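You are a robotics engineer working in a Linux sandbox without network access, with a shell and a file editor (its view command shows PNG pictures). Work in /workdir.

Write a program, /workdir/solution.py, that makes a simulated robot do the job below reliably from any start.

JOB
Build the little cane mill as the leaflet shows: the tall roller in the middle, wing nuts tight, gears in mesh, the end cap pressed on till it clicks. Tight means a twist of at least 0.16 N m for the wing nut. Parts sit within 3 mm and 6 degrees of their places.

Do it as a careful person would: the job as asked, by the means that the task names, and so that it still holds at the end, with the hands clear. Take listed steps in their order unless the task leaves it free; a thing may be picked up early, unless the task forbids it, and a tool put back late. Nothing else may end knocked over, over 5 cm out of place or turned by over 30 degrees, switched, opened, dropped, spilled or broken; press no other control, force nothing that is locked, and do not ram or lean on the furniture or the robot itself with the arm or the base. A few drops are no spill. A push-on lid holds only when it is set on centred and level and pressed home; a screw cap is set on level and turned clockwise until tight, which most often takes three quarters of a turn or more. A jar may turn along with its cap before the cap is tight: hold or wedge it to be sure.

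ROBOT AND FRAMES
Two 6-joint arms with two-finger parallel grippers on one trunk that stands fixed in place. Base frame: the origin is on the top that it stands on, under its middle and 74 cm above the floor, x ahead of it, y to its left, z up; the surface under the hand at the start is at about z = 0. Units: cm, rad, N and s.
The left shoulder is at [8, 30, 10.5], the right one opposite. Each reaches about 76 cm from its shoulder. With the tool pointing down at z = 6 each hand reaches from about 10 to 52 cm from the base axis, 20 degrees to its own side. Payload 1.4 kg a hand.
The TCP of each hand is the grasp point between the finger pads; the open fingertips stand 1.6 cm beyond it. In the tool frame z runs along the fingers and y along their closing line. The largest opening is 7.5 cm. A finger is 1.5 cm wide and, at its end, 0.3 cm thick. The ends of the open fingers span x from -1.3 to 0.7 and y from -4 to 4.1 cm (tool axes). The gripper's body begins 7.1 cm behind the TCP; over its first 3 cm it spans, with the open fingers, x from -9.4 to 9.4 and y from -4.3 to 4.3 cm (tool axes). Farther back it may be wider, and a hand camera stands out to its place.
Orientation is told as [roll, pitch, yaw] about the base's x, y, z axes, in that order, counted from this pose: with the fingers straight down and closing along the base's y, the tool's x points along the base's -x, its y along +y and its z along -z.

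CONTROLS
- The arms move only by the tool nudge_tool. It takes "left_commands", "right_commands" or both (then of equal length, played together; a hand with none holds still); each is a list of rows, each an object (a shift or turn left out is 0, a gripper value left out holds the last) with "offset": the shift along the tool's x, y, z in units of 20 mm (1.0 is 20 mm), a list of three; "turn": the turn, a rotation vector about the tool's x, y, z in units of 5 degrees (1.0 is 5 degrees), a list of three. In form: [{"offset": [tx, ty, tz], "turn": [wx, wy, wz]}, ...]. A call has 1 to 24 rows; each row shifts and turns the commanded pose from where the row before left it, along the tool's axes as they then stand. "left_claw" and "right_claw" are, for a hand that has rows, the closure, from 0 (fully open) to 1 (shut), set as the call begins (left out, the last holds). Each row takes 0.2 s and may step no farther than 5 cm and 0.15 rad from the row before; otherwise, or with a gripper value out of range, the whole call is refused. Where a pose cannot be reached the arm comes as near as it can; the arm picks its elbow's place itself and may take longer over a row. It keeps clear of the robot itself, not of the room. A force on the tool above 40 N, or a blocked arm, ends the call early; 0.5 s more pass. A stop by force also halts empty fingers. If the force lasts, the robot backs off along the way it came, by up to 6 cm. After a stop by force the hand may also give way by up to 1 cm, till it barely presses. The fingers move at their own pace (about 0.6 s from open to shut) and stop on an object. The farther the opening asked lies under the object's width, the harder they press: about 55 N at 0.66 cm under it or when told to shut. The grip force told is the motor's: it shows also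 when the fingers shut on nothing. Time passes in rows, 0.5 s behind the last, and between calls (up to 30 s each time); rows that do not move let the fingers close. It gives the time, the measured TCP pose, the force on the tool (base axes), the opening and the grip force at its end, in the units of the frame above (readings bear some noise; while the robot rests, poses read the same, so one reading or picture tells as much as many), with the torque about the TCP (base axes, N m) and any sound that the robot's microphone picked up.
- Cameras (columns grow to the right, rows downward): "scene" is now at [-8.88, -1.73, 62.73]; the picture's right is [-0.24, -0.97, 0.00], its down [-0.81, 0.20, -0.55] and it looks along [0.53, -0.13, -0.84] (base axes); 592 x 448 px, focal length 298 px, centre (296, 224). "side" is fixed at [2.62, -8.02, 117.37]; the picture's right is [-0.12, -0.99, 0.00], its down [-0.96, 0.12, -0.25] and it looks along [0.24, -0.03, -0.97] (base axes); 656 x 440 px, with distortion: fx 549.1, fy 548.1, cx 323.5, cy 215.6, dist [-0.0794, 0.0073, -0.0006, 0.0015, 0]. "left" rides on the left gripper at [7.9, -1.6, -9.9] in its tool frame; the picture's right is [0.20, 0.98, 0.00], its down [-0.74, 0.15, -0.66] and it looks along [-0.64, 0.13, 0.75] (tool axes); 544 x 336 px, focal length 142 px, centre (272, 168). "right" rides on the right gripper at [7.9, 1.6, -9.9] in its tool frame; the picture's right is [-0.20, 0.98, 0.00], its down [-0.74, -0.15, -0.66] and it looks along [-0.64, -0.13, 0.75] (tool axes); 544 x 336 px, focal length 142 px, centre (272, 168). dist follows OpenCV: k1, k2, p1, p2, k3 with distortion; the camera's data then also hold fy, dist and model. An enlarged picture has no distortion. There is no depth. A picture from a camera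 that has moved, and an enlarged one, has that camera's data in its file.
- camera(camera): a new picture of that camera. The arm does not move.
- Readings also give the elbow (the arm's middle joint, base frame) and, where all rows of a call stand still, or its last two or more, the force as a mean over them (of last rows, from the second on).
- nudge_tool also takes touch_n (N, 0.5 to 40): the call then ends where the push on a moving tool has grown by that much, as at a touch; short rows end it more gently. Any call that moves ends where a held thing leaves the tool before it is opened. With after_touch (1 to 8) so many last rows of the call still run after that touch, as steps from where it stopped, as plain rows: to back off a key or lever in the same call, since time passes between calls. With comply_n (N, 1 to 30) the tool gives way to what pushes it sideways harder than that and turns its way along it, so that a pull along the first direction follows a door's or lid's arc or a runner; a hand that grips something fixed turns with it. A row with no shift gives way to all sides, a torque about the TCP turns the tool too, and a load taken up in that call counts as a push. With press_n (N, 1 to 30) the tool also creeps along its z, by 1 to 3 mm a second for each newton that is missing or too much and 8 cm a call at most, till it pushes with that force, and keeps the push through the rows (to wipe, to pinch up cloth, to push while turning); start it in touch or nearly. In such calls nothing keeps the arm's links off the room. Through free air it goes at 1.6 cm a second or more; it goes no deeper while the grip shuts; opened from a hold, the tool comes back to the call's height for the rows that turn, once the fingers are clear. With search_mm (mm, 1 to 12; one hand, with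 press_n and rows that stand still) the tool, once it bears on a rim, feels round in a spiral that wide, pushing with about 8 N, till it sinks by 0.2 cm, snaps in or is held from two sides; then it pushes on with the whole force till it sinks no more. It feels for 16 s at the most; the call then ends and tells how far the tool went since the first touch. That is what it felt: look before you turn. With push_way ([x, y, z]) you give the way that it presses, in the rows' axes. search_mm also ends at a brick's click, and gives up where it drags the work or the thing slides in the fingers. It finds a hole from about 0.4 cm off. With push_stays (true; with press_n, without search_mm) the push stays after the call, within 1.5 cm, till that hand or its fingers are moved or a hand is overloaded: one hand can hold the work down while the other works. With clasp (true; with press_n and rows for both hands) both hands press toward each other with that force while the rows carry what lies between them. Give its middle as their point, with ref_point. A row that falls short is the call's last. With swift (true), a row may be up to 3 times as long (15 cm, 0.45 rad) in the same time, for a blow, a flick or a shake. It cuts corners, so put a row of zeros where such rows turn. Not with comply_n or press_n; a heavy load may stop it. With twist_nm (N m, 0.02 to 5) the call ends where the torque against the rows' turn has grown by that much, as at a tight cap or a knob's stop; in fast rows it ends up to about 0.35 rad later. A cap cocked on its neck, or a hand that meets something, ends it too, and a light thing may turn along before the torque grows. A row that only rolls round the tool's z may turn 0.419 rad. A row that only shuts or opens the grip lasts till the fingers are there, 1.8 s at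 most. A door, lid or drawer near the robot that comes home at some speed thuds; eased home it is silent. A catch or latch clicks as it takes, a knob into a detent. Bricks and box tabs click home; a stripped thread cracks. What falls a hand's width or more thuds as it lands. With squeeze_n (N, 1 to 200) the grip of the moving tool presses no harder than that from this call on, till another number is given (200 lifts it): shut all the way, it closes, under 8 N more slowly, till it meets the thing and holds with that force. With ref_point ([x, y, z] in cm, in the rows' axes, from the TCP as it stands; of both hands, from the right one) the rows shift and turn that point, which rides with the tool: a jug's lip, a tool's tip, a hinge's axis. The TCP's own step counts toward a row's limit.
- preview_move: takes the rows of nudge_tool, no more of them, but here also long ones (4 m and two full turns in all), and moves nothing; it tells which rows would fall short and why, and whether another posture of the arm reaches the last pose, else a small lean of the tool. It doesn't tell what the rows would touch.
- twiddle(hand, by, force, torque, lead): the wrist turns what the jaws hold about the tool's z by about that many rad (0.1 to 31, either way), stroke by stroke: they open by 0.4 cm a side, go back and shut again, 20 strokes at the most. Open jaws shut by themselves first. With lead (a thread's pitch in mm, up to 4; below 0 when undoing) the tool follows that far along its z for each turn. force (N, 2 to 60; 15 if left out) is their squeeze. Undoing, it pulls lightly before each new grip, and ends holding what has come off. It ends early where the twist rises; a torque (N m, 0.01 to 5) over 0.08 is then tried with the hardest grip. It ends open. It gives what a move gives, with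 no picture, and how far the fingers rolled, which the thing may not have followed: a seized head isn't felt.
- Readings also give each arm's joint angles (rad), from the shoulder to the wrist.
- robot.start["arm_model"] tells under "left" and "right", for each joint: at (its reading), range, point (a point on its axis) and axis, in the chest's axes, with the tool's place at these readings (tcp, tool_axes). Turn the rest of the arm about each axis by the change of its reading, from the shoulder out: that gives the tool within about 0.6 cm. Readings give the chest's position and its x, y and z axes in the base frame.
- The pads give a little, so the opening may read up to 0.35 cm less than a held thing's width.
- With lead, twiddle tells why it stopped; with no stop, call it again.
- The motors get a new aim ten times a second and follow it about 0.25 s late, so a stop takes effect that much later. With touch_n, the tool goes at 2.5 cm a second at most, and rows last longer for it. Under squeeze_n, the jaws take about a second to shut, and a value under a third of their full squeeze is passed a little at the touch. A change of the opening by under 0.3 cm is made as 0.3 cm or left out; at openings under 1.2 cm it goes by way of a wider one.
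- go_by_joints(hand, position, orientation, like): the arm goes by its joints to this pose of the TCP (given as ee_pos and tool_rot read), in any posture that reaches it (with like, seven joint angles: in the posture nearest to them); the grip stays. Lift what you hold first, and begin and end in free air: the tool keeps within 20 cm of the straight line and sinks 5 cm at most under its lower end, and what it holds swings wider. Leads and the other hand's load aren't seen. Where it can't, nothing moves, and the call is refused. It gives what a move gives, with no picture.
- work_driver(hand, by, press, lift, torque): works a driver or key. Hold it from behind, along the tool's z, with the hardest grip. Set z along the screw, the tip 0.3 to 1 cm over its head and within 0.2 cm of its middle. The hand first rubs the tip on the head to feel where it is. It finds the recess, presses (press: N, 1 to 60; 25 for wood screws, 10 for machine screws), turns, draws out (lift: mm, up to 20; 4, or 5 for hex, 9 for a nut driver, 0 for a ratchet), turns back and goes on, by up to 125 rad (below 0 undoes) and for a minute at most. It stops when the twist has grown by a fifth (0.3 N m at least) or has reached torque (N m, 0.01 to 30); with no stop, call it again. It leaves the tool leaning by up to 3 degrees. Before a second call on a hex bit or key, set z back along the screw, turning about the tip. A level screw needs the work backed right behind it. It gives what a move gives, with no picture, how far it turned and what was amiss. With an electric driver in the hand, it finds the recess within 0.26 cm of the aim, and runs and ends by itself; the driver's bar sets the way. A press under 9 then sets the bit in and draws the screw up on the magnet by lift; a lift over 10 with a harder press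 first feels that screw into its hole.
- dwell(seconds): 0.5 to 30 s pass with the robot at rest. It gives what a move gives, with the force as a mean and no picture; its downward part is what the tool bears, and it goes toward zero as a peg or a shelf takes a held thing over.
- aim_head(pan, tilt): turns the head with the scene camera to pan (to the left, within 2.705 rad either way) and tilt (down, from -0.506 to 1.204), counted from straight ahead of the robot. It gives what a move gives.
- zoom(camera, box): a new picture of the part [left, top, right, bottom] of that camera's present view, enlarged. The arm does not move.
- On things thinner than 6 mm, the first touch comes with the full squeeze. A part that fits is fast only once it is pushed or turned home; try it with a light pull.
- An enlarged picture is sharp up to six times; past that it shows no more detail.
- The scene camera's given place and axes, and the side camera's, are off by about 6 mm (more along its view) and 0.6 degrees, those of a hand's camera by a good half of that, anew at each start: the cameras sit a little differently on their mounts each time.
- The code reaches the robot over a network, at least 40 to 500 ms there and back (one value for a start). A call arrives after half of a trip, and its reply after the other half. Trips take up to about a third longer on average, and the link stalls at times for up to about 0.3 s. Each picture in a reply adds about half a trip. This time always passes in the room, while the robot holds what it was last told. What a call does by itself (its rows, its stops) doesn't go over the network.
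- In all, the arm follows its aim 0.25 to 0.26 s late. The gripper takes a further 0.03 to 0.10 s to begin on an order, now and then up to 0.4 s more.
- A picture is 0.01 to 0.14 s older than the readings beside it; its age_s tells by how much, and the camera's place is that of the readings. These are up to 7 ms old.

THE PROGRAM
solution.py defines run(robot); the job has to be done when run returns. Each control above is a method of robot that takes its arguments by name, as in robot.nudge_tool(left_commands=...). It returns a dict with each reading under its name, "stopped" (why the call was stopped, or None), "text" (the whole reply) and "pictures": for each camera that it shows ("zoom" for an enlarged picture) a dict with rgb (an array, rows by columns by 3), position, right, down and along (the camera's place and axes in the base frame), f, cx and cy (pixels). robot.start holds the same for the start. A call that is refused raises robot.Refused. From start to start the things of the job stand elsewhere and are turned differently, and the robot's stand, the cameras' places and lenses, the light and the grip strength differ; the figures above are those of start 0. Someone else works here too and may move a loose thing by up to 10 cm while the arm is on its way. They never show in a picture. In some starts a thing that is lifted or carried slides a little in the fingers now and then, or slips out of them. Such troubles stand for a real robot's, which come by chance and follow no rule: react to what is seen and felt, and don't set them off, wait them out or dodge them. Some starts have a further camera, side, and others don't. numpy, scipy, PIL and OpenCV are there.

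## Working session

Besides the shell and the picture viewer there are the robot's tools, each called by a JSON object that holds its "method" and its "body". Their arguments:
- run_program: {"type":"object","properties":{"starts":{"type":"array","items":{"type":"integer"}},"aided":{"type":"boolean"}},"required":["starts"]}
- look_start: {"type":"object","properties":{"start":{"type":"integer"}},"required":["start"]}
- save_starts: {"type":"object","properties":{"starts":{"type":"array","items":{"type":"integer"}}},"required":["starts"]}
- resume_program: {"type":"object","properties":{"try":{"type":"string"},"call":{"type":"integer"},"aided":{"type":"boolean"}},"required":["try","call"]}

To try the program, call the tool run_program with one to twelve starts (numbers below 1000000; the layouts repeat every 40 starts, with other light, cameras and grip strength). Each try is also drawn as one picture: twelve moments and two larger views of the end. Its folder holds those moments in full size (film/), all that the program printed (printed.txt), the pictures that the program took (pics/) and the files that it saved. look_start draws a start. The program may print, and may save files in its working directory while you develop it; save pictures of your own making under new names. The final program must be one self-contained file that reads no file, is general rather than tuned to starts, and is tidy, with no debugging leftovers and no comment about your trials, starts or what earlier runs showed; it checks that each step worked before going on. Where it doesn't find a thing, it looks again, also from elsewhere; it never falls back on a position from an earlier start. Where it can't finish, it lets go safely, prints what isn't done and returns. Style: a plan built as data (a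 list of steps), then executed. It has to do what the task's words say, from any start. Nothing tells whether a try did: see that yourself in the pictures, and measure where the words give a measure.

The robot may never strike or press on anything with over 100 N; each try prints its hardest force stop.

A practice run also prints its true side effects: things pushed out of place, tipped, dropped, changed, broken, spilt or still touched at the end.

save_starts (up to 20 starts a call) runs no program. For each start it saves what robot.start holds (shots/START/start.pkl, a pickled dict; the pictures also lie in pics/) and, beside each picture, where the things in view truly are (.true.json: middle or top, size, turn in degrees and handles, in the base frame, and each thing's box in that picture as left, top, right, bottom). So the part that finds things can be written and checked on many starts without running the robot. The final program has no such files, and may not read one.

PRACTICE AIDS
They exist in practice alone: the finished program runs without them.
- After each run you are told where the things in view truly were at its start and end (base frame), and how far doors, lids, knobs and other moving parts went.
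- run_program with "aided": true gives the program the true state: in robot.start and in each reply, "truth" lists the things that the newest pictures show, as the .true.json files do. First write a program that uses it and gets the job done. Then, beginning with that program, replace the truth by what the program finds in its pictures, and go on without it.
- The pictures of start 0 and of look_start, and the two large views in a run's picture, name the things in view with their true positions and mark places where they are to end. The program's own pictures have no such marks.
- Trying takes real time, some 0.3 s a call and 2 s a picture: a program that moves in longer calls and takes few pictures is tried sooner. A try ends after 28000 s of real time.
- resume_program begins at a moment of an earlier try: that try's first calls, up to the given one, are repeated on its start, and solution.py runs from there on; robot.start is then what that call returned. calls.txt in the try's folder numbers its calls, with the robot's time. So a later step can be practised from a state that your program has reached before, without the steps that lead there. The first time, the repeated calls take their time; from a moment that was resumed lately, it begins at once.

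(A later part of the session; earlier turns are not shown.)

```bash
cd /workdir && cat src/g_eyes.py
```

```text
# ---------------------------------------------------------------- telling the parts in pictures

HUES = {"red": (-16, 10), "bronze": (12, 41), "yellow": (43, 85)}


def ramp(x, zero, one):
    return np.clip((x - zero) / (one - zero), 0, 1)


def grey_of(rgb):
    """The colour that grey things have in a picture."""
    pixels = rgb[::3, ::3, :3].reshape(-1, 3).astype(np.float32)
    dull = pixels[np.ptp(pixels, axis=1) < 0.4 * pixels.max(1)]
    return np.maximum(np.median(dull if len(dull) else pixels, 0), 20)


def colour_share(view, colour, vivid=0.4):
    """How much each pixel looks like that colour, from 0 to 1."""
    balanced = cv2.GaussianBlur(view.rgb.astype(np.float32), (0, 0), 0.8) / view.grey
    hue, vividness, light = cv2.split(cv2.cvtColor(balanced.astype(np.float32), cv2.COLOR_RGB2HSV))
    if colour == "black":
        return ramp(light, 0.8, 0.5) * ramp(vividness * light, 0.25, 0.15)
    hue, (low, high) = (hue + 60) % 360 - 60, HUES[colour]
    in_hue = ramp(hue, low - 4, low + 4) * ramp(hue, high + 4, high - 4)
    return ramp(vividness, vivid - 0.1, vivid + 0.1) * ramp(light, 0.08, 0.2) * in_hue


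def edge_field(view, blur, known, margin=2):
    """At each pixel, twice the angle of the edge there, as a vector as long as the edge is clear,
    and whether anything but the known solids may show there."""
    image = view.level(max(0.7, 0.4 * blur))
    gx, gy = (cv2.Sobel(image, cv2.CV_32F, dx, 1 - dx, scale=max(1.0, 0.4 * blur) / 8) for dx in (1, 0))
    xx, yy, xy = (cv2.transform(product, np.ones((1, 3))) for product in (gx * gx, gy * gy, gx * gy))
    power = xx + yy + (0.9 + 0.014 * image[..., 0]) ** 2
    shows = ~silhouette(view, known, 2) & ~silhouette(view, view.covers, margin)
    return cv2.GaussianBlur(np.dstack([xx - yy, 2 * xy, power]) * (shows / power)[..., None], (0, 0), blur)


def silhouette(view, solids, grow=0):
    mask = np.zeros(view.rgb.shape[:2], np.uint8)
    for shape, T in solids:
        M = inv(view.C) @ T
        for hull in shape.hulls:
            seen = apply(M, hull)
            if seen[:, 2].max() > 1:
                corners = np.clip(view.pixels(seen), -9000, 9000).round().astype(np.int32)
                cv2.fillConvexPoly(mask, cv2.convexHull(corners), 1)
    return (cv2.dilate(mask, np.ones((2 * grow + 1,) * 2, np.uint8)) if grow else mask) > 0


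def grid(area, pitch):
    x0, x1, y0, y1 = area
    return np.stack(np.meshgrid(np.arange(x0, x1, pitch), np.arange(y0, y1, pitch), indexing="ij"), -1)


def sample(image, uv):
    return cv2.remap(image.astype(np.float32, copy=False), uv.astype(np.float32), None, cv2.INTER_LINEAR)


def foot_guess(views):
    """The pose in the base frame at which the foot's outline has the most red in it and the least round it."""
    xy, around = grid((5, 66, -60, 50), 0.25), grid((-16, 16.1, -16, 16.1), 0.25)
    pts = np.dstack([xy, np.full(xy.shape[:2], 1.5 - TABLE)])
    red, tried = sum(sample(colour_share(view, "red", 0.25), view.project(pts)) for view in views), []
    for R in (rot(Z * turn * DEG) for turn in range(-90, 90, 2)):
        outside = (abs(around @ R[:2, :2]) - (6.1, 13.1)).max(-1)
        merit = cv2.filter2D(red, -1, np.select([outside < 0, outside < 1.5], [1.0, -1.0]))
        tried.append((merit.max(), pose([*xy.reshape(-1, 2)[merit.argmax()], -TABLE], R)))
    return max(tried, key=lambda pair: pair[0])[1]


def match(view, field, shape, T, offsets):
    """How well a shape's edges agree with an edge field at T moved by each offset, the share of them that may show,
    and their length."""
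    sighting = Sighting(view, shape, [T], most=90, pitch=0.25 * view.scale(T[:3, 3]))
    _, uv, normals, _ = sighting.trace(False)
    if len(uv) < 8:
        return np.zeros(len(offsets)), np.zeros(len(offsets)), 0.0
    middle = apply(T, shape.centre)
    uv, shifts = uv.astype(np.float32), (view.project(middle + offsets) - view.project(middle)).astype(np.float32)
    got = cv2.remap(field, shifts[:, :1] + uv[:, 0], shifts[:, 1:] + uv[:, 1], cv2.INTER_NEAREST)
    weights = np.zeros((len(uv), 3, 2), np.float32)
    weights[:, 0, 0], weights[:, 1, 0], weights[:, 2, 1] = normals[:, 0] ** 2 - normals[:, 1] ** 2, 2 * normals.prod(1), 1
    return *(got.reshape(len(offsets), -1) @ weights.reshape(-1, 2) / len(uv)).T, sighting.length


def orientations(kind):
    """The ways in which a part may lie, in steps that shift its ends by a few mm."""
    step = min(0.5 / kind.shape.radius, 25 * DEG)

    def steps(span, size):
        return np.linspace(0, span, max(1, round(span / size)), endpoint=False)

    rolls = steps(2 * math.pi / kind.turns, min(step, 10 * DEG if kind is GEAR else 1)) if kind.turns < 24 else [0.0]
    tilted = [rot(Z * azimuth) @ rot(Y * tilt * DEG) @ rot(Z * (roll - azimuth)) for tilt in kind.tilts
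              for azimuth in steps(2 * math.pi * (tilt % 180 > 0), step / max(math.sin(tilt * DEG), 0.3))
              for roll in (rolls[:3] if kind is GEAR else rolls)]
    return tilted + [rot(Z * azimuth) @ rot(X * rest * DEG) @ rot(Z * sum(roll) * DEG)
                     for _, rest, *roll in kind.lays if rest not in kind.tilts for azimuth in steps(2 * math.pi, step)]


def guesses(kind, views, point, reach, known, count=5):
    """The poses near a point at which a part's edges best agree with the views: the best few, and the best at each tilt."""
    fields = [edge_field(view, 0.09 * view.scale(point), known) for view in views]
    square = grid((-reach, reach + 0.01) * 2, 0.1 + 0.03 * reach).reshape(-1, 2)
    grids = [square[np.linalg.norm(square, axis=1) <= reach] @ view.C[:3, :2].T for view in views]
    found = []
    for R in orientations(kind):
        T = resting(kind, R, point)
        middle, merit = apply(T, kind.middle), 0.0
        A, b = np.diag([0.001, 0.001, 0.03]), np.zeros(3)
        sights = []
        for view, field, offsets in zip(views, fields, grids):
            agreement, _, length = match(view, field, kind.pattern, T, offsets)
            if agreement.max() > 0.12:
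                best = offsets[agreement.argmax()]
                ray = unit(middle + best - view.C[:3, 3])
                across = np.eye(3) - np.outer(ray, ray)
                A, b = A + across, b + across @ best
                merit += (agreement.max() - 0.12) * length
                sights.append((across, best, length))
        shift = np.linalg.solve(A, b)
        merit -= sum(0.1 * length * min(np.linalg.norm(across @ (shift - best)) / 0.3, 2) ** 2
                     for across, best, length in sights)
        found.append((merit, shifted(T, shift)))
    kept = []
    for _, T in sorted(found, key=lambda pair: -pair[0]):
        new_tilt = all(abs(T[2, 2] - other[2, 2]) > 0.01 for other in kept)
        if new_tilt or len(kept) < count and all(unlikeness(kind, T, other) > 0.4 for other in kept):
            kept.append(T)
    return kept


def unlikeness(kind, A, B):
    """By how much (cm) two poses of a part differ in the room that they take."""
    return float(kind.shape.distance(apply(inv(A) @ B, kind.skin)).max())


def evidence(kind, fit, T, others):
    """How much of the pictures a fitted part explains."""
    total = sum((support - 0.22) * s.length for support, s in zip(fit.support, fit.sightings))
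    if kind.colour in HUES or kind.colour == "black":
        for view in (s.view for s in fit.sightings):
            inside = silhouette(view, [(kind.shape, T)]) & ~silhouette(view, others + view.covers)
            total += 1.5 * (colour_share(view, kind.colour)[inside] - 0.4).sum() / view.scale(T[:3, 3]) ** 2
    return total


def fit_part(kind, views, T, covers, shift=0.25, turn=None, scales=(1.0, 0.3, 0.0)):
    turn = min(8.0, 20.0 / kind.shape.radius) if turn is None else turn
    unknown = Unknown(T, shift, turn, about=apply(T, kind.middle))
    cameras = {view: [Unknown(view.C, 0.2, 0.001)] for view in views if view.camera in ARM_BASE and len(views) > 1}
    sightings = [Sighting(view, kind.shape, [unknown], cameras.get(view), covers, 300) for view in views]
    fit = Fit(sightings, sum(cameras.values(), [unknown]))
    return fit.run(scales), unknown.T


def identify(world, kinds, views, point, reach):
    """The part near a point that best explains the views, with the evidence for it and its fit."""
    covers, known, tried = world.covers(), world.solids(fixtures=False), []
    rigid = known + [solid for solid in world.bystanders if solid[0] is LEAFLET_SHAPE]
    for kind in kinds:
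        for T in guesses(kind, views, point, reach, known):
            fit, T = fit_part(kind, views, T, covers)
            skin = apply(T, kind.skin)
            amiss = max(-world.distance(skin, rigid).min(), world.distance(skin, world.solids()).min())
            tried.append((evidence(kind, fit, T, covers) - 15 * max(amiss - 0.4, 0), fit, Part(kind, T)))
    return max(tried, key=lambda entry: entry[0])


# ---------------------------------------------------------------- the cameras

AREA = (-28.0, 36.0, -56.0, 58.0)
SEARCHES = [[BRIDGE, CRANK], [BUSH, NUT], [CAP], [KING_ROLLER, SIDE_ROLLER], [GEAR], [SPACER]]


class Eyes:
    def __init__(self, link, world):
        self.link, self.world, self.lenses = link, world, link.robot.start["pictures"]
        self.fixes = {camera: np.eye(4) for camera in self.lenses if camera not in world.arms}
        self.greys = {}

    def place(self, camera):
        if camera in self.fixes:
            return self.fixes[camera] @ camera_pose(self.lenses[camera])
        return self.world.arms[camera].camera_at(self.world.arms[camera].q)

    def shoot(self, camera, point, height):
        """An enlarged picture that spans about so many cm from top to bottom round a point."""
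        lens, C = self.lenses[camera], self.place(camera)
        size, seen = np.array(lens["rgb"].shape[1::-1]), apply(inv(C), point)
        depth = max(seen[2], 1.0)
        flat = seen[:2] / depth
        k1, k2 = lens["dist"][:2] if lens.get("dist") is not None else (0.0, 0.0)
        middle = lens["f"] * flat * (1 + k1 * (flat @ flat) + k2 * (flat @ flat) ** 2) + (lens["cx"], lens["cy"])
        half = size / 2 * np.clip(height * lens["f"] / depth / size[1], 1 / 6, 0.98)
        middle = np.clip(middle, half, size - half)
        picture = self.link.call("zoom", camera=camera, box=[*(middle - half), *(middle + half)])["pictures"]["zoom"]
        if camera not in self.greys or height > 30:
            self.greys[camera] = grey_of(picture["rgb"])
        covers = [cover for arm in self.world.arms.values() for cover in arm.covers(camera != arm.side)]
        return View(picture, C, camera, covers, self.greys[camera])

    def shoot_fixed(self, point, height):
        return [self.shoot(camera, point, height) for camera in self.fixes]

    def close_ups(self, arm):
        """A function that takes pictures of a point with this hand's camera and the fixed ones."""
        return lambda point, height: [self.shoot(arm.side, point, height)] + self.shoot_fixed(point, height)

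    def find_mill(self):
        """Set the world frame on the mill's foot, and put the fixed cameras right by it. Returns whether it showed."""
        guess, mills = foot_guess(self.shoot_fixed(np.array([33.0, -10.0, 2.0]), 90.0)), {}
        for camera in self.fixes:
            tiles = [self.shoot(camera, apply(guess, (4, y, 2)), 47.0) for y in (36, -35, 0)]
            score, mill = max((self._fit_mill(tiles, guess, spread) for spread in (1, 1.7)), key=lambda pair: pair[0])
            say("foot", camera, "%.2f" % score, mill[:3, 3], guess[:3, 3], "%.1f %.1f" % (heading(mill[:3, 0]) / DEG, heading(guess[:3, 0]) / DEG))  # DEV
            if score > 0.28:
                mills[camera] = mill
        if mills:
            self.fixes = {camera: inv(mill) for camera, mill in mills.items()}
            x, y, turn = np.mean([(*T[:2, 3], heading(T[:3, 0])) for T in mills.values()], 0)
            self.world.set_stand(inv(pose((x, y, -TABLE), rot(Z * turn))))
        return bool(mills)

    @staticmethod
    def _fit_mill(tiles, guess, spread):
        mill = Unknown(guess, 1.0 * spread, [0.8, 0.8, 1.5 * spread])
        sightings = [Sighting(view, shape, [mill], most=400) for view in tiles for shape in (FOOT_SHAPE, BOARD_SHAPE)]
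        return Fit(sightings, [mill]).run((1.0, 0.5, 0.2, 0.05, 0.0)).score, mill.T

    def _follow_foot(self, views, spread):
        """Move the mill to where its foot shows. Returns how clearly it does."""
        world = self.world
        for doubt in (spread, 0.3):
            mill, covers = Unknown(world.mill, [doubt, doubt, 0.01], [0.01, 0.01, 4 * doubt]), world.solids(fixtures=False)
            fit = Fit([Sighting(view, FOOT_SHAPE, [mill], covers=covers) for view in views], [mill]).run((1.0, 0.5, 0.2, 0.0, 0.0))
            far, turn = gap(mill.T, world.mill)
            say("mill %.2f" % fit.score, fit.counts, mill.T[:3, 3], "%.2f" % (heading(mill.T[:3, 0]) / DEG))  # DEV
            if far + 10 * turn < 0.2:
                break
            world.move_mill(mill.T)
        return fit.score * (sum(fit.counts) > 150)

    def check_mill(self):
        """See whether the foot has shifted on the board. Returns the topmost parts in it that don't show where they should."""
        world, before = self.world, self.world.mill
        views = self.shoot_fixed(before[:3, 3] + 4 * Z, 28.0)
        for spread in (0.3, 1.0, 2.5):
            if self._follow_foot(views, spread) > 0.35 + 0.03 * spread:
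                break
            world.move_mill(before)
        return [part for part in world.seated() if world.is_open(part.seat, part.kind, world.parts) and self.is_absent(part, views)]

    def is_absent(self, part, views):
        fit, T = fit_part(part.kind, views, part.T, self.world.covers([part]), 0.15, 2.0)
        if part.seat is None or fit.score < 0.35 and sum(fit.counts) > 60: say("   still", part.kind.name, "%.2f" % fit.score, fit.counts, apply(T, part.kind.middle) - part.middle)  # DEV
        return sum(fit.counts) > 60 and fit.score < 0.3

    def find_turn(self, part, shape, period):
        """See how a seated part is turned, by a shape on it that repeats after so many degrees."""
        views, covers = self.shoot_fixed(apply(part.seat, shape.centre), 8.0), self.world.covers([part])
        tried = []
        for turn in range(-period // 2, period // 2, period // 6):
            place = Unknown(part.seat @ spin(turn * DEG), [0.1, 0.1, 0.04], [0.01, 0.01, period / 15])
            cameras = [Unknown(view.C, 0.05, 0.001) for view in views]
            fit = Fit([Sighting(view, shape, [place], [camera], covers, pitch=1.0) for view, camera in zip(views, cameras)],
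                      [place] + cameras).run((1.0, 0.3, 0.0, 0.0))
            tried.append((fit.score, rotvec(inv(part.seat) @ place.T)[2], fit))
        score, turn, fit = max(tried, key=lambda entry: entry[0])
        part.T = part.seat = part.seat @ spin(turn)
        say("turn", part.kind.name, ["%.0f:%.2f" % (t[1] / DEG, t[0]) for t in tried], "-> %.1f" % (wrap(heading(part.T[:3, 0]), 60 * DEG) / DEG), fit.counts)  # DEV
        show("turn", fit)  # DEV
        return heading((inv(self.world.mill) @ part.T)[:3, 0])

    def check_parts(self):
        """Look again at the loose parts, and forget those that aren't where they were."""
        for part in self.world.loose():
            if self.is_absent(part, self.shoot_fixed(part.middle, 2 * part.kind.shape.radius + 6)):
                self.world.lose(part)

    def tiles(self):
        return [view for x in (-10.0, 14.0) for y in (37, -35, 1) for view in self.shoot_fixed(np.array([x, y, 2.0]), 48.0)]

    def find_bystanders(self, tiles):
        """The leaflet and the cloth, which the arms keep clear of."""
        views = self.shoot_fixed(np.array([28.0, 0.0, 10.0]), 50.0)
        fits = []
        for x in (21.0, 24.0):
            stand = Unknown(pose((x, 0, TABLE)), [2.0, 3.0, 0.05], [0.1, 0.1, 4.0])
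            fit = Fit([Sighting(view, LEAFLET_SHAPE, [stand]) for view in views], [stand]).run((1.0, 0.5, 0.2, 0.05, 0.0))
            fits.append((fit.score, stand.T))
        score, T = max(fits, key=lambda pair: pair[0])
        self.world.bystanders.append((LEAFLET_SHAPE, T))
        xy = grid(np.add(AREA, (0, 10, 0, 0)), 0.5)
        yellow = self._cue(tiles, lambda view: colour_share(view, "yellow"), xy, 2.5, [])
        labels, count = ndimage.label(ndimage.binary_opening(yellow > 0.4, iterations=3))
        for patch in (xy[labels == label] for label in range(1, count + 1)):
            if len(patch) > 150:
                centre = cv2.minEnclosingCircle(patch.astype(np.float32))[0]
                self.world.bystanders.append((heap_shape(0.5 + 0.5 * math.sqrt(len(patch) / math.pi)), pose((*centre, TABLE))))
        return score

    def _cue(self, views, paint, xy, height, known):
        """What the views' paint shows at that height over each place, leaving out what is known."""
        pts = np.dstack([xy, ground(xy) + height])
        total, weight = 0.0, 1e-6
        for view in views:
            uv = view.project(pts)
            seen = view.inside(uv) & (sample(silhouette(view, view.covers, 12), uv) < 0.5)
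            total = total + seen * sample(paint(view) * ~silhouette(view, known, 2), uv)
            weight = weight + seen
        return total / weight

    def _template_cue(self, views, kind, xy):
        """For each place, how well the best of a few poses of a part agrees with the views, and its height."""
        solids = self.world.solids()
        known = self.world.solids(fixtures=False) + [(FOOT_SHAPE, self.world.mill), (RIM_SHAPE, np.eye(4))]
        fields = [edge_field(view, 0.16 * view.scale(np.zeros(3)), known, 25) for view in views]
        girth = kind.shape.half[0]
        best, heights = np.zeros(xy.shape[:2]), np.zeros(xy.shape[:2])
        turns = [np.eye(3)] + [rot(Z * azimuth * DEG) @ rot(Y * 90 * DEG) for azimuth in range(0, 180, 20)]
        for i, j in itertools.product(range(0, xy.shape[0], 40), range(0, xy.shape[1], 40)):
            patch, cells = xy[i:i + 40, j:j + 40], np.s_[i:i + 40, j:j + 40]
            centre = np.array([*patch.mean((0, 1)), 0.0])
            offsets = np.dstack([patch, ground(patch)]).reshape(-1, 3) - centre
            pairs = nearest_views(views, fields, centre)
            for R in turns if pairs else ():
                height = -((kind.skin - kind.middle) @ R[2]).min()
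                T = pose(centre + Z * height - R @ kind.middle, R)
                agreement, share = np.transpose([match(view, field, kind.pattern, T, offsets)[:2] for view, field in pairs], (1, 0, 2))
                each = agreement / np.sqrt(np.maximum(share, 0.3))
                core = apply(T, kind.middle + np.outer((-1, 1), Z) * (3.0 - girth))[:, None] + offsets
                fits = World.distance_to(core.reshape(-1, 3), solids).reshape(2, -1).min(0) > girth - 1.2
                got = (fits * (each.mean(0) + each.max(0)) / 2).reshape(patch.shape[:2])
                heights[cells] = np.where(got > best[cells], height, heights[cells])
                best[cells] = np.maximum(got, best[cells])
        return best, heights

    def candidates(self, views, kind):
        """Points where the views seem to show such a part that isn't known yet, the likeliest first."""
        xy, height = grid(AREA, 0.3), 1.2
        if kind.colour in ("steel", "grey"):
            cue, height = self._template_cue(views, kind, xy)
            least = 0.15
        else:
            in_tray = kind.colour != "red" and any(part.kind.colour == kind.colour for part in self.world.lost)
            known = [solid for solid in self.world.solids() if not in_tray or solid[0] is not FOOT_SHAPE] + [(RIM_SHAPE, np.eye(4))]
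            blur, least = {"red": (4.0, 0.04), "black": (1.3, 0.4)}.get(kind.colour, (0.7, 0.06))
            cue = self._cue(views, lambda view: colour_share(view, kind.colour), xy, height, known)
            cue = ndimage.gaussian_filter(cue, blur / 0.3)
        peaks = (cue == ndimage.maximum_filter(cue, 11)) & (cue > least)
        pts = np.dstack([xy, ground(xy) + height])[peaks][np.argsort(-cue[peaks])]
        return pts[self.world.distance(pts, self.world.solids()) > 0.4]

    def name_part(self, kinds, close_up, point, enough=9.0):
        """Look for a missing part at a point. If one is clearly there, it is known from now on; if a hint of one, it is a lead."""
        size = max(kind.shape.radius for kind in kinds)
        worth, fit, part = identify(self.world, self.world.missing(kinds), close_up(point, 2 * size + 6), point, 1.2 + 0.25 * size)
        say("  ", point, part.kind.name, "score %.2f worth %.1f" % (fit.score, worth), part.middle, "%.0f" % (part.tilt / DEG), fit.counts)  # DEV
        seen_twice = sum(count > 30 for count in fit.counts) > 1
        if fit.score > (0.36 if seen_twice else 0.41) and worth > enough or fit.score > 0.47 and worth > 5:
            self.world.add(part)
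            return True
        if fit.score > 0.26 and worth > 4:
            self.world.leads.append((worth, part))
        return False

    def sort_rollers(self):
        """Of the loose rollers, the one that shows the most of a long shaft is the tall one."""
        world, readings = self.world, []
        rollers = world.loose(KING_ROLLER) + world.loose(SIDE_ROLLER)
        for roller in rollers if world.loose(KING_ROLLER) and len(rollers) == 3 else ():
            views, covers = self.shoot_fixed(apply(roller.T, 7 * Z), 24.0), world.covers([roller])
            ends = [roller.T, roller.T @ pose(10.5 * Z, rot(X * math.pi))][:1 + (roller.tilt > 45 * DEG)]
            best = {}
            for kind in (KING_ROLLER, SIDE_ROLLER):
                fits = [fit_part(kind, views, T, covers, 0.15, 2.0) for T in ends]
                best[kind] = max(((evidence(kind, fit, T, covers), T) for fit, T in fits), key=lambda pair: pair[0])
            readings.append((best[KING_ROLLER][0] - best[SIDE_ROLLER][0], roller, best))
        for rank, (_, roller, best) in enumerate(sorted(readings, key=lambda reading: -reading[0])):
            say("sort", roller.kind.name, roller.middle, ["%.1f" % v[0] for v in best.values()])  # DEV
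            roller.kind = SIDE_ROLLER if rank else KING_ROLLER
            roller.T = best[roller.kind][1]

    def survey(self, views, close_up):
        """Find the parts that aren't known yet; close_up(point, height) gives views of a point."""
        for kinds in SEARCHES:
            checked, points = [], None
            while self.world.missing(kinds) and len(checked) < 13:
                if points is None:
                    points = list(self.candidates(views, kinds[-1]))
                points = [p for p in points if all(np.linalg.norm(p - q) > 1.5 for q in checked)]
                if not points:
                    break
                checked.append(points[0])
                if self.name_part(kinds, close_up, points[0]):
                    points = None


def nearest_views(views, fields, point):
    """For each camera, the view that has the point nearest to its middle, with its field."""
    best = {}
    for view, field in zip(views, fields):
        off = np.abs(view.project(np.array(point)) / view.size - 0.5).max()
        if off < best.get(view.camera, (0.55,))[0]:
            best[view.camera] = (off, view, field)
    return [entry[1:] for entry in best.values()]
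```

```bash
cd /workdir && cat src/h_plan.py src/i_steps.py
```

```text
# ---------------------------------------------------------------- choosing grips and ways

APPROACH = 4.0
REGRASP_COST = 4.0
LEAST_PLAY = 0.6
NUT_OPENING, SHOVE_OPENING = 5.3, 1.3


@dataclass(eq=False)
class Spot:
    """A pose in which a part is picked up or let go, good as well after each 1/turns of a turn round its axis.
    Its way from there is told as (height, turn) pairs. Let go there, it comes to lie at `rest`."""
    T: np.ndarray
    turns: int
    way: tuple = ((0.0, 0.0), (3.0, 0.0))
    rest: object = None
    cost: float = 0.0
    socket: bool = False

    def poses(self):
        return self.T @ np.array([spin(2 * math.pi * k / self.turns) for k in range(self.turns)])


@dataclass
class Grips:
    """Poses of the tool in a part's frame, with the part's width there and a cost for each."""
    poses: np.ndarray
    widths: np.ndarray
    costs: np.ndarray


def station(T, height, turn=0.0):
    return pose(Z * height) @ T @ spin(turn)


def hidden_share(kind, grip, width):
    """How much of a gripped part's edges the fingers hide from the hand's camera."""
    eye = apply(grip, np.mean(list(CAMERA_BOX.values()), 0))
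    return covered(kind.shape.edges_from(eye, 4)[0], eye, hand_covers(grip, width)).mean()


@lru_cache(maxsize=None)
def grips_of(kind):
    found = []
    for hold in kind.holds:
        balls = hand_balls("right", hold.width + 0.3), hand_balls("left", hold.width + 0.3)
        balls = np.vstack([np.vstack(balls) - (0, 0, back, 0) for back in (0, 1, 2, 3)])
        for bearing, lean in itertools.product(hold.headings, range(-175, 180, 5) if kind.turns < 24 else range(-170, 181, 10)):
            y = rot(Z * bearing * DEG) @ X
            R = frame((0, 0, 0), rot(y * lean * DEG) @ -Z, y)[:3, :3]
            for depth, cost in ((1.35, 0.9), (1.1, 0.4), (0.7, 0.1), (0.2, 0.0)):
                G = pose(hold.point - R @ (0.3 * depth - 0.45, 0, depth), R)
                if (kind.solid.distance(apply(G, balls[:, :3])) - balls[:, 3]).min() > 0.08:
                    found.append((G, hold.width, hold.cost + cost + 4.0 * max(hidden_share(kind, G, hold.width) - 0.5, 0)))
    return Grips(*(np.array(column) for column in zip(*found)))


def levelled(kind, T):
    """The same pose of a round part, turned so that its x axis is level."""
    if kind.turns < 24 or math.hypot(T[2, 0], T[2, 1]) < 0.05:
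        return T
    return T @ spin(math.atan2(-T[2, 0], T[2, 1]))


def strain(world, arm, stations, openings, without=()):
    """What it costs to take the tool through each column of poses (stations, n, 4, 4); infinite where it can't be."""
    q, room = arm.joints(stations)
    room, costs = room.min(0), np.full(len(openings), np.inf)
    for opening in np.unique(openings[room > 0.07]):
        some = np.flatnonzero((openings == opening) & (room > 0.07))
        some = some[world.clearance(stations[0, some], hand_balls(arm.side, opening), []) > 0.1]
        gaps = np.full(len(some), 1.0)
        for at in q:
            gaps = np.minimum(gaps, world.arm_clearance(arm, at[some], opening, without, reach=1.0))
            some, gaps = some[gaps > 0.1], gaps[gaps > 0.1]
        costs[some] = 0.15 / gaps + 0.1 / room[some]
    return costs


def rate(world, arm, part, spot, grips):
    """For each grip, what it costs to have it at a spot, and the part's pose there at that cost."""
    places = spot.poses()
    up = (places[:, None] @ grips.poses).reshape(-1, 4, 4)[:, 2]
    widths, costs = np.tile(grips.widths, len(places)), np.full(len(up), np.inf)
    hanging = (widths > 1.2) | (part.kind.colour != "steel") | (spot.T[2, 2] > 0.9)
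    alive = (up[:, 2] < 0.2) & (abs(up[:, 1]) < 0.6) & hanging
    stations = [(station(places, *point)[:, None] @ grips.poses).reshape(-1, 4, 4)[alive] for point in spot.way]
    stations = np.array(stations + [stations[0] @ pose(-Z * APPROACH)])
    costs[alive] = strain(world, arm, stations, np.round(widths[alive] + LEAST_PLAY, 1), [part])
    looking_away = np.maximum(up @ arm.mount[:, 2] + 0.45, 0)
    shaky = np.tile(np.maximum(grips.costs - 2.0, 0), len(places))
    costs = costs + 1.5 * up[:, 1] ** 2 + 0.5 * (1 + up[:, 2]) + spot.socket * (2.5 * (1 + up[:, 2]) + 5.0 * (looking_away + shaky))
    costs = costs.reshape(len(places), -1)
    return costs.min(0) + spot.cost, places[costs.argmin(0)]


def fingertip_at(point, lean):
    """The tool's pose with its fingertips on a point, closing along y and leaning that far toward x."""
    R = frame((0, 0, 0), rot(Y * -lean) @ -Z, Y)[:3, :3]
    return pose(point - R @ FINGERTIP, R)


def widest_sweep(world, seat, nut):
    """The arm and the grip that can turn a nut on its stud the farthest, and from which bearing to which."""
    bearings, options = np.arange(0, 360, 4) * DEG, []
    for arm, lean in itertools.product(world.arms.values(), np.arange(5, 41, 5) * DEG):
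        grip = fingertip_at(0.55 * Z, lean)
        stations = np.array([[station(seat, height, bearing) @ grip for bearing in bearings] for height in (0, 1.6)])
        costs = sum(strain(world, arm, stations, np.full(len(bearings), opening), [nut]) for opening in (1.8, NUT_OPENING))
        runs, _ = ndimage.label(np.tile(costs < np.inf, 2))
        if runs.any():
            run = np.flatnonzero(runs == 1 + np.bincount(runs[runs > 0] - 1).argmax()) * 4 * DEG
            spare = max(np.ptp(run) - 184 * DEG, 0) / 2
            options.append((min(np.ptp(run), 184 * DEG) + 0.2 * spare - 0.5 * lean, arm, grip, run[-1] - spare, run[0] + spare))
    if not options:
        raise Trouble("no hand can turn the wing nut")
    return max(options, key=lambda option: option[0])[1:]


def free_places(world, part):
    """Places on the board or the table with room to lay a part down and take it again."""
    xy, solids = grid(AREA, 2.0).reshape(-1, 2), world.solids([part]) + world.stand
    x0, x1, y0, y1 = BOARD
    beyond = np.maximum(np.maximum(x0 - xy[:, 0], xy[:, 0] - x1), np.maximum(y0 - xy[:, 1], xy[:, 1] - y1))
    room = np.min([World.distance_to(np.column_stack([xy, ground(xy) + z]), solids, 10.0) for z in (0.5, 3.0)], 0)
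    usable = (room > 3.2) & (abs(beyond) > 3.5) & (xy[:, 0] > -19) & (xy[:, 0] < 28) & (abs(xy[:, 1]) < 46)
    reaches = [np.linalg.norm(xy - apply(arm.stand, ARM_BASE[arm.side])[:2], axis=1) for arm in world.arms.values()]
    places = []
    for reach in reaches + [np.maximum(*reaches)]:
        merit = np.minimum(room, 5.0 + part.kind.shape.radius / 2) - 0.2 * abs(reach - 30) - 1.0 * (beyond > 0)
        merit[~usable] = -np.inf
        for _ in range(3):
            if merit.max() > -np.inf:
                places.append(xy[merit.argmax()])
                merit[np.linalg.norm(xy - places[-1], axis=1) < 8] = -np.inf
    return np.unique(places, axis=0)


def way_stations(world, part, lays=None):
    """Spots where a part can be let go to be taken anew."""
    kind, spots, solids = part.kind, [], world.solids([part]) + world.stand
    for xy in free_places(world, part):
        rests = {}
        for bearing, (let_go, rest, *roll) in itertools.product(range(0, 360, 30), lays or kind.lays):
            on_end = let_go % 180 == 0
            if on_end and bearing >= (360 // kind.turns if kind.turns < 6 else 1):
                continue
            T = resting(kind, rot(Z * bearing * DEG) @ rot(X * let_go * DEG) @ rot(Z * sum(roll) * DEG), xy)
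            skin = apply(T, kind.skin)
            low = skin[:, 2] < skin[:, 2].min() + 0.5
            if np.ptp(ground(skin[low])) > 0 or skin[:, 2].min() > ground(xy) + 0.05 or World.distance_to(skin, solids).min() < 0.9:
                continue
            spot = Spot(T, kind.turns if on_end or kind.turns < 24 else 2, cost=0.04 * abs(let_go - rest) + 0.5 * (rest % 180 > 0))
            key = (rest, bearing if rest % 180 or on_end else 0)
            if let_go == rest:
                rests[key] = spot
            spot.rest = rests.get(key)
            if spot.rest:
                spots.append(spot)
    if kind.colour == "steel":
        for xy in HOLDERS:
            if World.distance_to(np.array([(*xy, 5.0)]), world.solids([part], False), 9.0)[0] > 2.8:
                spots.append(Spot(pose((*xy, 0.1)), 24, socket=True, cost=0.5))
                spots[-1].rest = spots[-1]
    return spots


class Route:
    """How to get a part to one of some goals: in one grip if that is easy, else by way of other spots."""

    def __init__(self, world, part, goals):
        self.world, self.part, self.grips = world, part, grips_of(part.kind)
        part.T = levelled(part.kind, part.T)
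        start = Spot(part.T, part.kind.turns)
        self.spots, self.onward = list(goals), np.zeros(len(goals))
        take, poses = self._rate(start)
        for side, tool in part.misses:
            turn = np.trace((poses @ np.tile(self.grips.poses, (2, 1, 1)))[:, :3, :3] @ tool[:3, :3].T, axis1=1, axis2=2)
            take = take + 3.0 * (turn > 2.85) * np.repeat([arm == side for arm in world.arms], len(self.grips.costs))
        take = take + np.tile(self.grips.costs, 2)
        put = np.array([self._rate(goal)[0] for goal in goals])
        if take.min() < np.inf and (take + put).min() > REGRASP_COST + 2.0:
            put = self._add_stations(put)
        total = take + (put + self.onward[:, None]).min(0)
        best = int(total.argmin())
        self.cost, self.arm = total[best], list(world.arms.values())[best // len(self.grips.costs)]
        self.grip, self.width, self.grip_cost = (column[best % len(column)] for column in astuple(self.grips))
        self.start, self.planned = poses[best], self._planned_spot(put[:, best], best)

    def _planned_spot(self, costs, best):
        spot = self.spots[int((costs + self.onward).argmin())]
        return spot, self._rate(spot)[1][best]

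    def _rate(self, spot):
        rated = [rate(self.world, arm, self.part, spot, self.grips) for arm in self.world.arms.values()]
        return [np.concatenate(column) for column in zip(*rated)]

    def _add_stations(self, put):
        goals, stations = len(self.spots), way_stations(self.world, self.part)
        self.spots += stations
        put = np.vstack([put] + [self._rate(spot)[0] for spot in stations])
        take = put[[self.spots.index(spot.rest) for spot in stations]] + np.tile(self.grips.costs, 2) + REGRASP_COST
        self.onward = np.r_[self.onward, np.full(len(stations), np.inf)]
        for _ in range(4):
            self.onward[goals:] = (take + (put + self.onward[:, None]).min(0)).min(1)
        return put

    def next_spot(self, grip):
        """Where to take the part, now that it is gripped so, and its pose there."""
        found = best_spot(self.world, self.arm, self.part, grip, self.width, self.spots, self.onward, self.grip_cost)
        if not found and not alike(grip, self.grip):
            raise Trouble(f"the {self.part.kind.name} has shifted in the fingers")
        return found or self.planned


def taking_costs(world, part):
    return np.concatenate([rate(world, arm, part, Spot(part.T, part.kind.turns), grips_of(part.kind))[0] for arm in world.arms.values()])


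def taking_cost(world, part, others):
    """What the easiest grip on a part costs, if of the loose parts only it and these others were there."""
    return taking_costs(world.with_parts(world.seated() + [part, *others]), part).min()


def clearing_routes(world, part):
    """Routes that take aside the loose parts which keep the hands from this one."""
    kept, hindering = [], []
    if taking_cost(world, part, kept) == np.inf:
        return
    for other in sorted(set(world.loose()) - {part}, key=lambda p: -np.linalg.norm(p.middle - part.middle)):
        (kept if taking_cost(world, part, kept + [other]) < np.inf else hindering).append(other)
    for other in hindering:
        spots = [spot for spot in way_stations(world, other) if gap(spot.T, other.T)[0] > 4]
        for spot in spots:
            spot.cost += REGRASP_COST * (spot.rest.T[2, 2] < 0.9) + 2 * taking_cost(world, part, kept + [Part(other.kind, spot.rest.T)])
        if any(spot.cost < np.inf for spot in spots):
            yield Route(world, other, [spot for spot in spots if spot.cost < np.inf])


def shoves(world, part):
    """Pushes with the fingertips that slide a part, as (how easy it may then be to grip, arm, part, tool's start, move)."""
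    kind, skin = part.kind, apply(part.T, part.kind.skin)
    rest = world.with_parts([other for other in world.parts if other is not part])
    stances = [(0, 180), (15, 180), (38, 0), *itertools.product((0, 20, 38), (90, -90))]
    stances = np.array([spin(turn * DEG) @ fingertip_at(0.55 * Z, lean * DEG) for lean, turn in stances])
    openings = np.full(len(stances), SHOVE_OPENING)
    for bearing, far in itertools.product(np.arange(0, 360, 30) * DEG, (2.5, 5.0)):
        way = rot(Z * bearing) @ X
        gaps = [world.distance(at + 0.3 * Z, rest.solids() + world.stand).min() for at in np.linspace(skin, skin + way * (far + 0.5), 8)]
        if min(gaps) < min(gaps[0], 0) - 0.1:
            continue
        behind = part.middle + way * (((skin - part.middle) @ way).min() - 1.4)
        tools, move = pose([*behind[:2], ground(part.middle)]) @ spin(bearing) @ stances, way * (far + 0.8)
        costs = np.array([strain(world, arm, np.array([tools, pose(3 * Z) @ tools]), openings)
                          + strain(rest, arm, np.array([pose(move * share) @ tools for share in (0.33, 0.67, 1)]), openings)
                          for arm in world.arms.values()])
        if costs.min() < np.inf:
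            outcomes = [resting(kind, rot(Z * turn * DEG) @ part.T[:3, :3], part.middle + far * way) for turn in (0, 0, -25, 25, -50, 50)]
            ease = np.mean([np.log1p(np.isfinite(taking_costs(rest, Part(kind, T))).sum()) for T in outcomes])
            side, stance = np.unravel_index(costs.argmin(), costs.shape)
            yield ease - 0.1 * costs.min(), list(world.arms.values())[side], part, tools[stance], move


def cheapest(routes):
    return min((route for route in routes if route.cost < np.inf), key=lambda route: route.cost, default=None)


def best_spot(world, arm, part, grip, width, spots, onward, grip_cost=0.0):
    """Where to let a part go, as it is gripped: the spot and the part's pose there, or None."""
    grips, best = Grips(grip[None], np.array([width]), np.array([grip_cost])), (np.inf, None)
    for index in np.argsort(onward):
        if onward[index] < best[0]:
            cost, poses = rate(world, arm, part, spots[index], grips)
            best = min(best, (cost[0] + onward[index], (spots[index], poses[0])), key=lambda option: option[0])
    return best[1]


# ---------------------------------------------------------------- the plan


@dataclass(eq=False)
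class Step:
    """What to do with a part: its seat on the foot, the heights over the seat at which it may catch
    on its way down, its heading there (degrees) and the most force (N) that it is pushed with."""
    name: str
    skill: str
    kind: Kind
    seat: tuple
    ledges: tuple = ()
    heading: float = 0.0
    push: float = 12.0


PLAN = [
    Step("put in the middle bush", "slip_on", BUSH, (0, 0, 1.1), (1.4,)),
    Step("put in the right bush", "slip_on", BUSH, (0, -5, 1.1), (1.4,)),
    Step("put in the left bush", "slip_on", BUSH, (0, 5, 1.1), (1.4,)),
    Step("put in the tall roller", "slip_on", KING_ROLLER, (0, 0, 1.4), (2.0,)),
    Step("put in the right roller", "slip_on", SIDE_ROLLER, (0, -5, 1.4), (2.0,)),
    Step("put in the left roller", "slip_on", SIDE_ROLLER, (0, 5, 1.4), (2.0,)),
    Step("put on the right spacer", "slip_on", SPACER, (0, -10.8, 2.55), (10.35,)),
    Step("put on the left spacer", "slip_on", SPACER, (0, 10.8, 2.55), (10.35,)),
    Step("put on the bridge", "lay_bridge", BRIDGE, (0, 0, 10.05), (6.45, 5.55, 3.15, 2.85, 1.0)),
    Step("start the right wing nut", "screw_on", NUT, (0, -10.8, 11.9), (1.0,)),
    Step("tighten the right wing nut", "tighten", NUT, (0, -10.8, 11.1)),
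    Step("start the left wing nut", "screw_on", NUT, (0, 10.8, 11.9), (1.0,)),
    Step("tighten the left wing nut", "tighten", NUT, (0, 10.8, 11.1)),
    Step("put on the middle gear", "key_on", GEAR, (0, 0, 11.1), (5.4, 4.5)),
    Step("mesh the right gear", "key_on", GEAR, (0, -5, 11.1), (2.1, 1.2), 15),
    Step("mesh the left gear", "key_on", GEAR, (0, 5, 11.1), (2.1, 1.2), 15),
    Step("put on the crank", "key_on", CRANK, (0, 0, 13.5), (3.0, 2.1), 30, 6.0),
    Step("press on the end cap", "press_on", CAP, (0, 0, 15.6), (0.9,), push=48.0),
]
HOVER = 1.0
THREAD_PITCH, TIGHT = 0.125, 0.34
```

```bash
cd /workdir && sed -n 1,240p src/j_hands.py
```

```text
# ---------------------------------------------------------------- picking up and putting down

CLEAR, FAINT = 0.33, 0.24
LOOKOUTS = np.array([(x, y, 0.0) for x in (-14, 14) for y in (-36, -14, 14, 36)])


def slips(arm):
    """How the held part may lie after it has pivoted between the pads or, if it is long, slid along them."""
    pivots = [turned(arm.in_hand, Y * angle * DEG, 0.5 * Z) for angle in (18, -18, 36, -36, 54, -54)]
    shape, down = arm.held.kind.shape, unit(arm.tool[2, :3] * (-1, 0, -1))
    along = arm.in_hand[:3, shape.half.argmax()]
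    ways = [down] + [way for way in (along, -along) if -0.5 < way @ down < 0.95]
    return [shifted(arm.in_hand, far * way) for far in (1.5, 2.5, 3.5, 4.5) for way in ways if far < shape.half.max()] + pivots


def well_held(arm):
    """Whether the pads still lie on one of the held part's holds."""
    points = [hold.point for hold in arm.held.kind.holds if abs(hold.width - arm.held_width) < 0.6]
    return np.linalg.norm(apply(arm.in_hand, points) - (-0.2, 0, 0.75), axis=1).min() < 1.4


class Hands:
    """What the arms can do with any part."""

    def __init__(self, robot):
        self.link, self.world = Link(robot), World()
        self.world.arms = {side: Arm(self.link, side) for side in ("left", "right")}
        self.eyes = Eyes(self.link, self.world)

    # ---- getting about

    def clear_the_view(self):
        """Raise both hands from where they start and swing them aside."""
        for arm in self.world.arms.values():
            T = arm.tool
            outward = unit((T[:3, 3] - ARM_BASE[arm.side]) * (1, 1, 0))
            arm.glide(shifted(turned(T, cross(outward, Z) * 25 * DEG, T[:3, 3]), Z * 10), step=3.0)
            arm.follow([arm.q, np.array(PARKED[arm.side][0])])

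    def park(self, arm, which=0):
        goal = np.array(PARKED[arm.side][which])
        if abs(arm.q - goal).max() > 0.1:
            arm.follow(self.world.find_path(arm, goal))
            arm.bias = np.eye(4)

    def reopen(self, arm, opening):
        """Set the empty fingers; where they might touch something meanwhile, first go part of the way to the parking place."""
        def room(q):
            return np.min([self.world.arm_clearance(arm, q, between) for between in np.linspace(arm.opening, opening, 4)], 0)

        if abs(opening - arm.opening) < 0.15:
            return
        if room(arm.q[None])[0] < 0.6:
            path = self.world.find_path(arm, np.array(PARKED[arm.side][0]))
            for i, leg in enumerate(np.linspace(path[:-1], path[1:], 40, axis=1)):
                clear = leg[room(leg) > 1.2]
                if len(clear):
                    arm.follow(path[:i + 1] + [clear[0]])
                    break
        arm.set_opening(opening)

    def travel(self, arm, T, opening=None):
        for other in self.world.arms.values():
            if other is not arm and not other.held:
                self.park(other)
        if opening:
            self.reopen(arm, opening)
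        if gap(arm.tool, T)[0] > 8:
            arm.bias = np.eye(4)
        q, room = arm.joints(T)
        if room < 0:
            raise Trouble(f"the {arm.side} arm doesn't reach there")
        arm.follow(self.world.find_path(arm, q), 0.7 if arm.held else 1.0)
        arm.settle(T, 0.25, 1)

    # ---- looking

    def scenery(self, point, without=()):
        """The shapes by which a hand near this point tells where it is."""
        if abs(point[1]) > HOLDERS[0][1] - 2:
            return [self.world.board]
        return [(FOOT_SHAPE, self.world.mill)] + [(p.detail or p.kind.shape, p.T) for p in self.world.seated() if p not in without]

    def viewpoints(self, arm, point):
        """Postures in which the hand's camera has a point before it, and the room round the arm in each."""
        q = np.random.default_rng(2).uniform([-2.2, -0.6, 0.6, -0.3, -0.8, -1.7], [2.2, 1.3, 2.4, 1.4, 0.8, 1.7], (45000, 6))
        tools = arm.tool_at(q)
        seen = np.linalg.inv(tools @ arm.mount)[:, :3] @ np.r_[point, 1]
        far = np.linalg.norm(seen, axis=1)
        good = (far > 20) & (far < 36) & (abs(seen[:, 0]) < 0.7 * seen[:, 2]) & (tools[:, 2, 2] < -0.45)
        q = q[good & (seen[:, 1] < -0.05 * seen[:, 2]) & (seen[:, 1] > -0.75 * seen[:, 2])][:600]
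        return q, self.world.arm_clearance(arm, q, OPEN, reach=9.0) if len(q) else np.zeros(0)

    def look_down_on(self, point):
        """Take a hand to where its camera has a steep, clear view of a point. Returns that arm, or None."""
        options = []
        for arm in self.world.arms.values():
            q, gaps = self.viewpoints(arm, point)
            q = q[(gaps > 4) & (arm.tool_at(q)[:, 2, 3] > 17)]
            for posture, eye in zip(q, arm.camera_at(q)[:, :3, 3]):
                options.append((unit(eye - point)[2] - 0.01 * np.linalg.norm(eye - point), arm, posture))
        if not options:
            return None
        _, arm, posture = max(options, key=lambda option: option[0])
        self.travel(arm, arm.tool_at(posture))
        return arm

    def look_past_arms(self, parkings):
        for which in parkings:
            if self.world.missing():
                for arm in self.world.arms.values():
                    self.park(arm, which)
                self.eyes.survey(self.eyes.tiles(), self.eyes.shoot_fixed)

    def look_closely(self, kinds):
        """Look for the missing parts of these kinds with the hands' cameras: where they may be, then all round."""
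        eyes, world = self.eyes, self.world
        for lead in world.open_leads(kinds)[:5]:
            arm = self.look_down_on(lead.middle) if world.missing([lead.kind]) else None
            if arm:
                eyes.name_part(next(group for group in SEARCHES if lead.kind in group), eyes.close_ups(arm), lead.middle)
        for point in [part.middle * (1, 1, 0) for part in world.lost[-1:]] + list(LOOKOUTS):
            arm = self.look_down_on(point) if world.missing(kinds) else None
            if arm:
                eyes.survey([eyes.shoot(arm.side, point, 38.0)], eyes.close_ups(arm))
        for lead in world.open_leads(kinds):
            if world.missing([lead.kind]):
                world.parts.append(lead)
        world.leads = []

    def locate_camera(self, arm, view, q, spread):
        wrist, covers = arm.chain(q)[0][4], self.world.solids(fixtures=False)
        camera = Unknown(arm.camera_at(q), spread, 3.3 * spread, about=wrist)
        fit = Fit([Sighting(view, shape, [T], [camera], covers) for shape, T in ((FOOT_SHAPE, self.world.mill), (BOARD_SHAPE, np.eye(4)))],
                  [camera]).hunt((1.0, 0.5, 0.2, 0.05, 0.0, 0.0), round(3 + 6 * spread))
        say("cal", arm.side, np.round(fit.support, 2), fit.counts, camera.T[:3, 3] - camera.guess[:3, 3], "%.2f" % (gap(camera.T, camera.guess)[1] / DEG))  # DEV
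        show("cal", fit)  # DEV
        return Sight(view, q, camera.T, wrist, fit.doubt(camera), fit.score * (fit.counts[0] > 150))

    def reconcile(self, arm, sights):
        """Fit each view anew, starting from what the others tell. Returns the sights that agree."""
        for i, sight in enumerate(sights):
            arm.learn([other for other in sights if other is not sight and other.score > CLEAR])
            sights[i] = max(sight, self.locate_camera(arm, sight.view, sight.q, 0.5), key=lambda one: one.score)
        clear = [sight for sight in sights if sight.score > CLEAR]
        say("misfits", arm.learn(clear))  # DEV
        return [sight for sight, misfit in zip(clear, arm.learn(clear)) if misfit < 2.5]

    def sight_fingers(self, arm):
        """Put the camera's place on the hand right by where the open fingers show."""
        view, mount = self.eyes.shoot(arm.side, apply(arm.tool, -0.6 * Z), 9.5), Unknown(arm.mount, 0.33, 0.3)
        view.covers = []
        fit = Fit([Sighting(view, open_fingers_shape(), [np.eye(4)], [mount])], [mount]).hunt((1.0, 0.4, 0.1, 0.0, 0.0), 12)
        say("fingers", arm.side, "%.2f" % fit.score, mount.x)  # DEV
        if fit.score > 0.5:
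            arm.first_mount, arm.mount_doubt, arm.errors[12:18] = mount.T, 0.13, 0.0

    def calibrate(self, arm):
        """Look at the mill from several postures, to learn where the hand truly is."""
        q, gaps = self.viewpoints(arm, 3.0 * Z)
        sights, good = [], []
        while len(good) < 6 and len(sights) < 12:
            spread = [1.3, 0.9, 0.7, 0.6, 0.5, 0.5][len(good)]
            choice = q[gaps >= min(3.0 + 4.0 * spread, np.sort(gaps)[-12])]
            novelty = [np.linalg.norm((choice - sight.q) * [2, 1.5, 1.5, 1.5, 1.5, 0.7], axis=1) for sight in sights]
            merit = np.min(novelty, 0) if sights else -np.linalg.norm(choice - np.median(choice, 0), axis=1)
            self.travel(arm, arm.tool_at(choice[merit.argmax()]))
            if arm.mount_doubt == 1.0:
                self.sight_fingers(arm)
            sights.append(self.locate_camera(arm, self.eyes.shoot(arm.side, 3.0 * Z, 30.0), arm.q, spread))
            good = [sight for sight in sights if sight.score > CLEAR]
            if len(good) >= 6:
                good = self.reconcile(arm, sights)
            if good:
                arm.learn(good)
        say("errors", arm.errors / ERROR_SIZES)  # DEV
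        if len(good) < 4:
            raise Trouble(f"the {arm.side} hand's camera doesn't make out the mill")

    def sight_loose(self, arm, part):
        """Look at a part from over it, and put right both its pose and the hand's. Returns whether it lies as was thought."""
        kind, world = part.kind, self.world
        covers, size = world.covers([part]), 2 * min(kind.shape.radius, 6.5) + 3
        near, far = self.eyes.shoot(arm.side, part.middle, size), self.eyes.shoot_fixed(part.middle, 2 * kind.shape.radius + 4)
        place = Unknown(part.T, 0.15, min(3.0, 10 / kind.shape.radius), about=part.middle)
        tool, cameras = Unknown(arm.tool, 0.3, 0.4), [Unknown(view.C, 0.05, 0.001) for view in far]
        close = Sighting(near, kind.shape, [place], [tool, arm.mount], covers)
        distant = [Sighting(view, kind.shape, [place], [camera], covers) for view, camera in zip(far, cameras)]
        Fit(distant, [place]).run((1.0, 0.2, 0.0))
        Fit([close], [tool]).hunt((1.3, 0.6, 0.2, 0.0), 4, 0.5)
        fit = Fit([close] + distant, [place, tool] + cameras).run((0.3, 0.1, 0.0, 0.0))
        say("sight", kind.name, np.round(fit.support, 2), fit.counts, "part", place.T[:3, 3] - part.T[:3, 3], "tool", tool.T[:3, 3] - arm.tool[:3, 3])  # DEV
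        show("sight", fit)  # DEV
        if fit.score > CLEAR and gap(tool.T, arm.tool)[0] < 1.0:
            part.T = place.T
            arm.seen_at(tool.T)
            return True
        self.find_again(arm, part)
        return False

    def find_again(self, arm, part):
        self.world.lose(part)
        if not self.eyes.name_part([part.kind], self.eyes.close_ups(arm), part.middle, 6.0):
            raise Trouble(f"the {part.kind.name} is no longer where it was")
        self.world.parts[-1].misses = part.misses

    def fit_scene(self, arm, views, part, place, at_mill, loose=(), doubt=1.0, least=CLEAR):
        """Fit a part's place (in the hand if it is held), at the mill also the hand's pose and those of the parts
        that sit loosely there. Returns how well the hand's camera sees the part, and how well it or else the fixed
        cameras see where the hand is."""
        tool, covers = Unknown(arm.tool, 0.25 * doubt, 0.4 * doubt), self.world.covers([part])
        links, solid = ([tool, place], arm.tool @ place.T) if part is arm.held else ([place], place.T)
        fixed = {view: Unknown(view.C, 0.1 if at_mill else 0.04, 0.001) for view in views if view.camera != arm.side}
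        eyes = {view: [fixed[view]] if view in fixed else [tool, arm.mount] for view in views}
        wobbly = [Unknown(p.seat, 0.03, [0.7, 0.7, 2.0]) for p in loose]
        scenery = [(shape, T, T) for shape, T in self.scenery(solid[:3, 3], [part, *loose])]
        scenery += [(p.detail or p.kind.shape, p.T, unknown) for p, unknown in zip(loose, wobbly)]
        around = [Sighting(view, shape, [link], eyes[view], [c for c in covers if c[1] is not T] + [(part.kind.solid, solid)], 300)
                  for view in views for shape, T, link in scenery if at_mill]
        around = [s for s in around if len(s.trace()[1]) > 15]
        itself = [Sighting(view, part.kind.shape, links, eyes[view], covers) for view in views]
        for group, unknown in ((around, tool), (itself, place)):
            if any(s.view not in fixed for s in group):
                Fit([s for s in group if s.view not in fixed], [unknown]).hunt((1.0, 0.4, 0.1, 0.0), 4, 0.4)
        blind = at_mill and sum(len(s.trace()[1]) for s in around if s.view not in fixed) < 120
        fit = Fit(itself + around, [tool, place, *fixed.values(), *wobbly])
        fit.best_of([fit.x, np.r_[np.zeros(6), fit.x[6:]]][:1 + at_mill], (0.5, 0.15, 0.0, 0.0)[1 - blind:], 0.48)
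        seen, afar = ([fit.score_of([s for s in group if (s.view in fixed) == far]) for group in (itself, around)] for far in (False, True))
        if seen[0] > CLEAR:
            seen[0] = max(seen[0], fit.score_of(itself))
        if blind:
            seen[1] = min(afar)
        elif sum(count for s, count in zip(itself, fit.counts) if s.view in fixed) > 150:
            seen[1] = max(seen[1], min(seen[0], *afar) - 0.1)
        say("held" if part is arm.held else "seen", part.kind.name, np.round(seen, 2), np.round(fit.support[:len(itself)], 2), fit.counts[:len(itself)], "place", (place.T @ pose(part.kind.middle) - place.guess @ pose(part.kind.middle))[:3, 3], rotvec(inv(place.guess) @ place.T) / DEG, "tool", tool.T[:3, 3] - arm.tool[:3, 3], "%.1f" % (gap(tool.T, arm.tool)[1] / DEG))  # DEV
        show("held", fit)  # DEV
        if seen[1] > least:
            arm.seen_at(tool.T)
```

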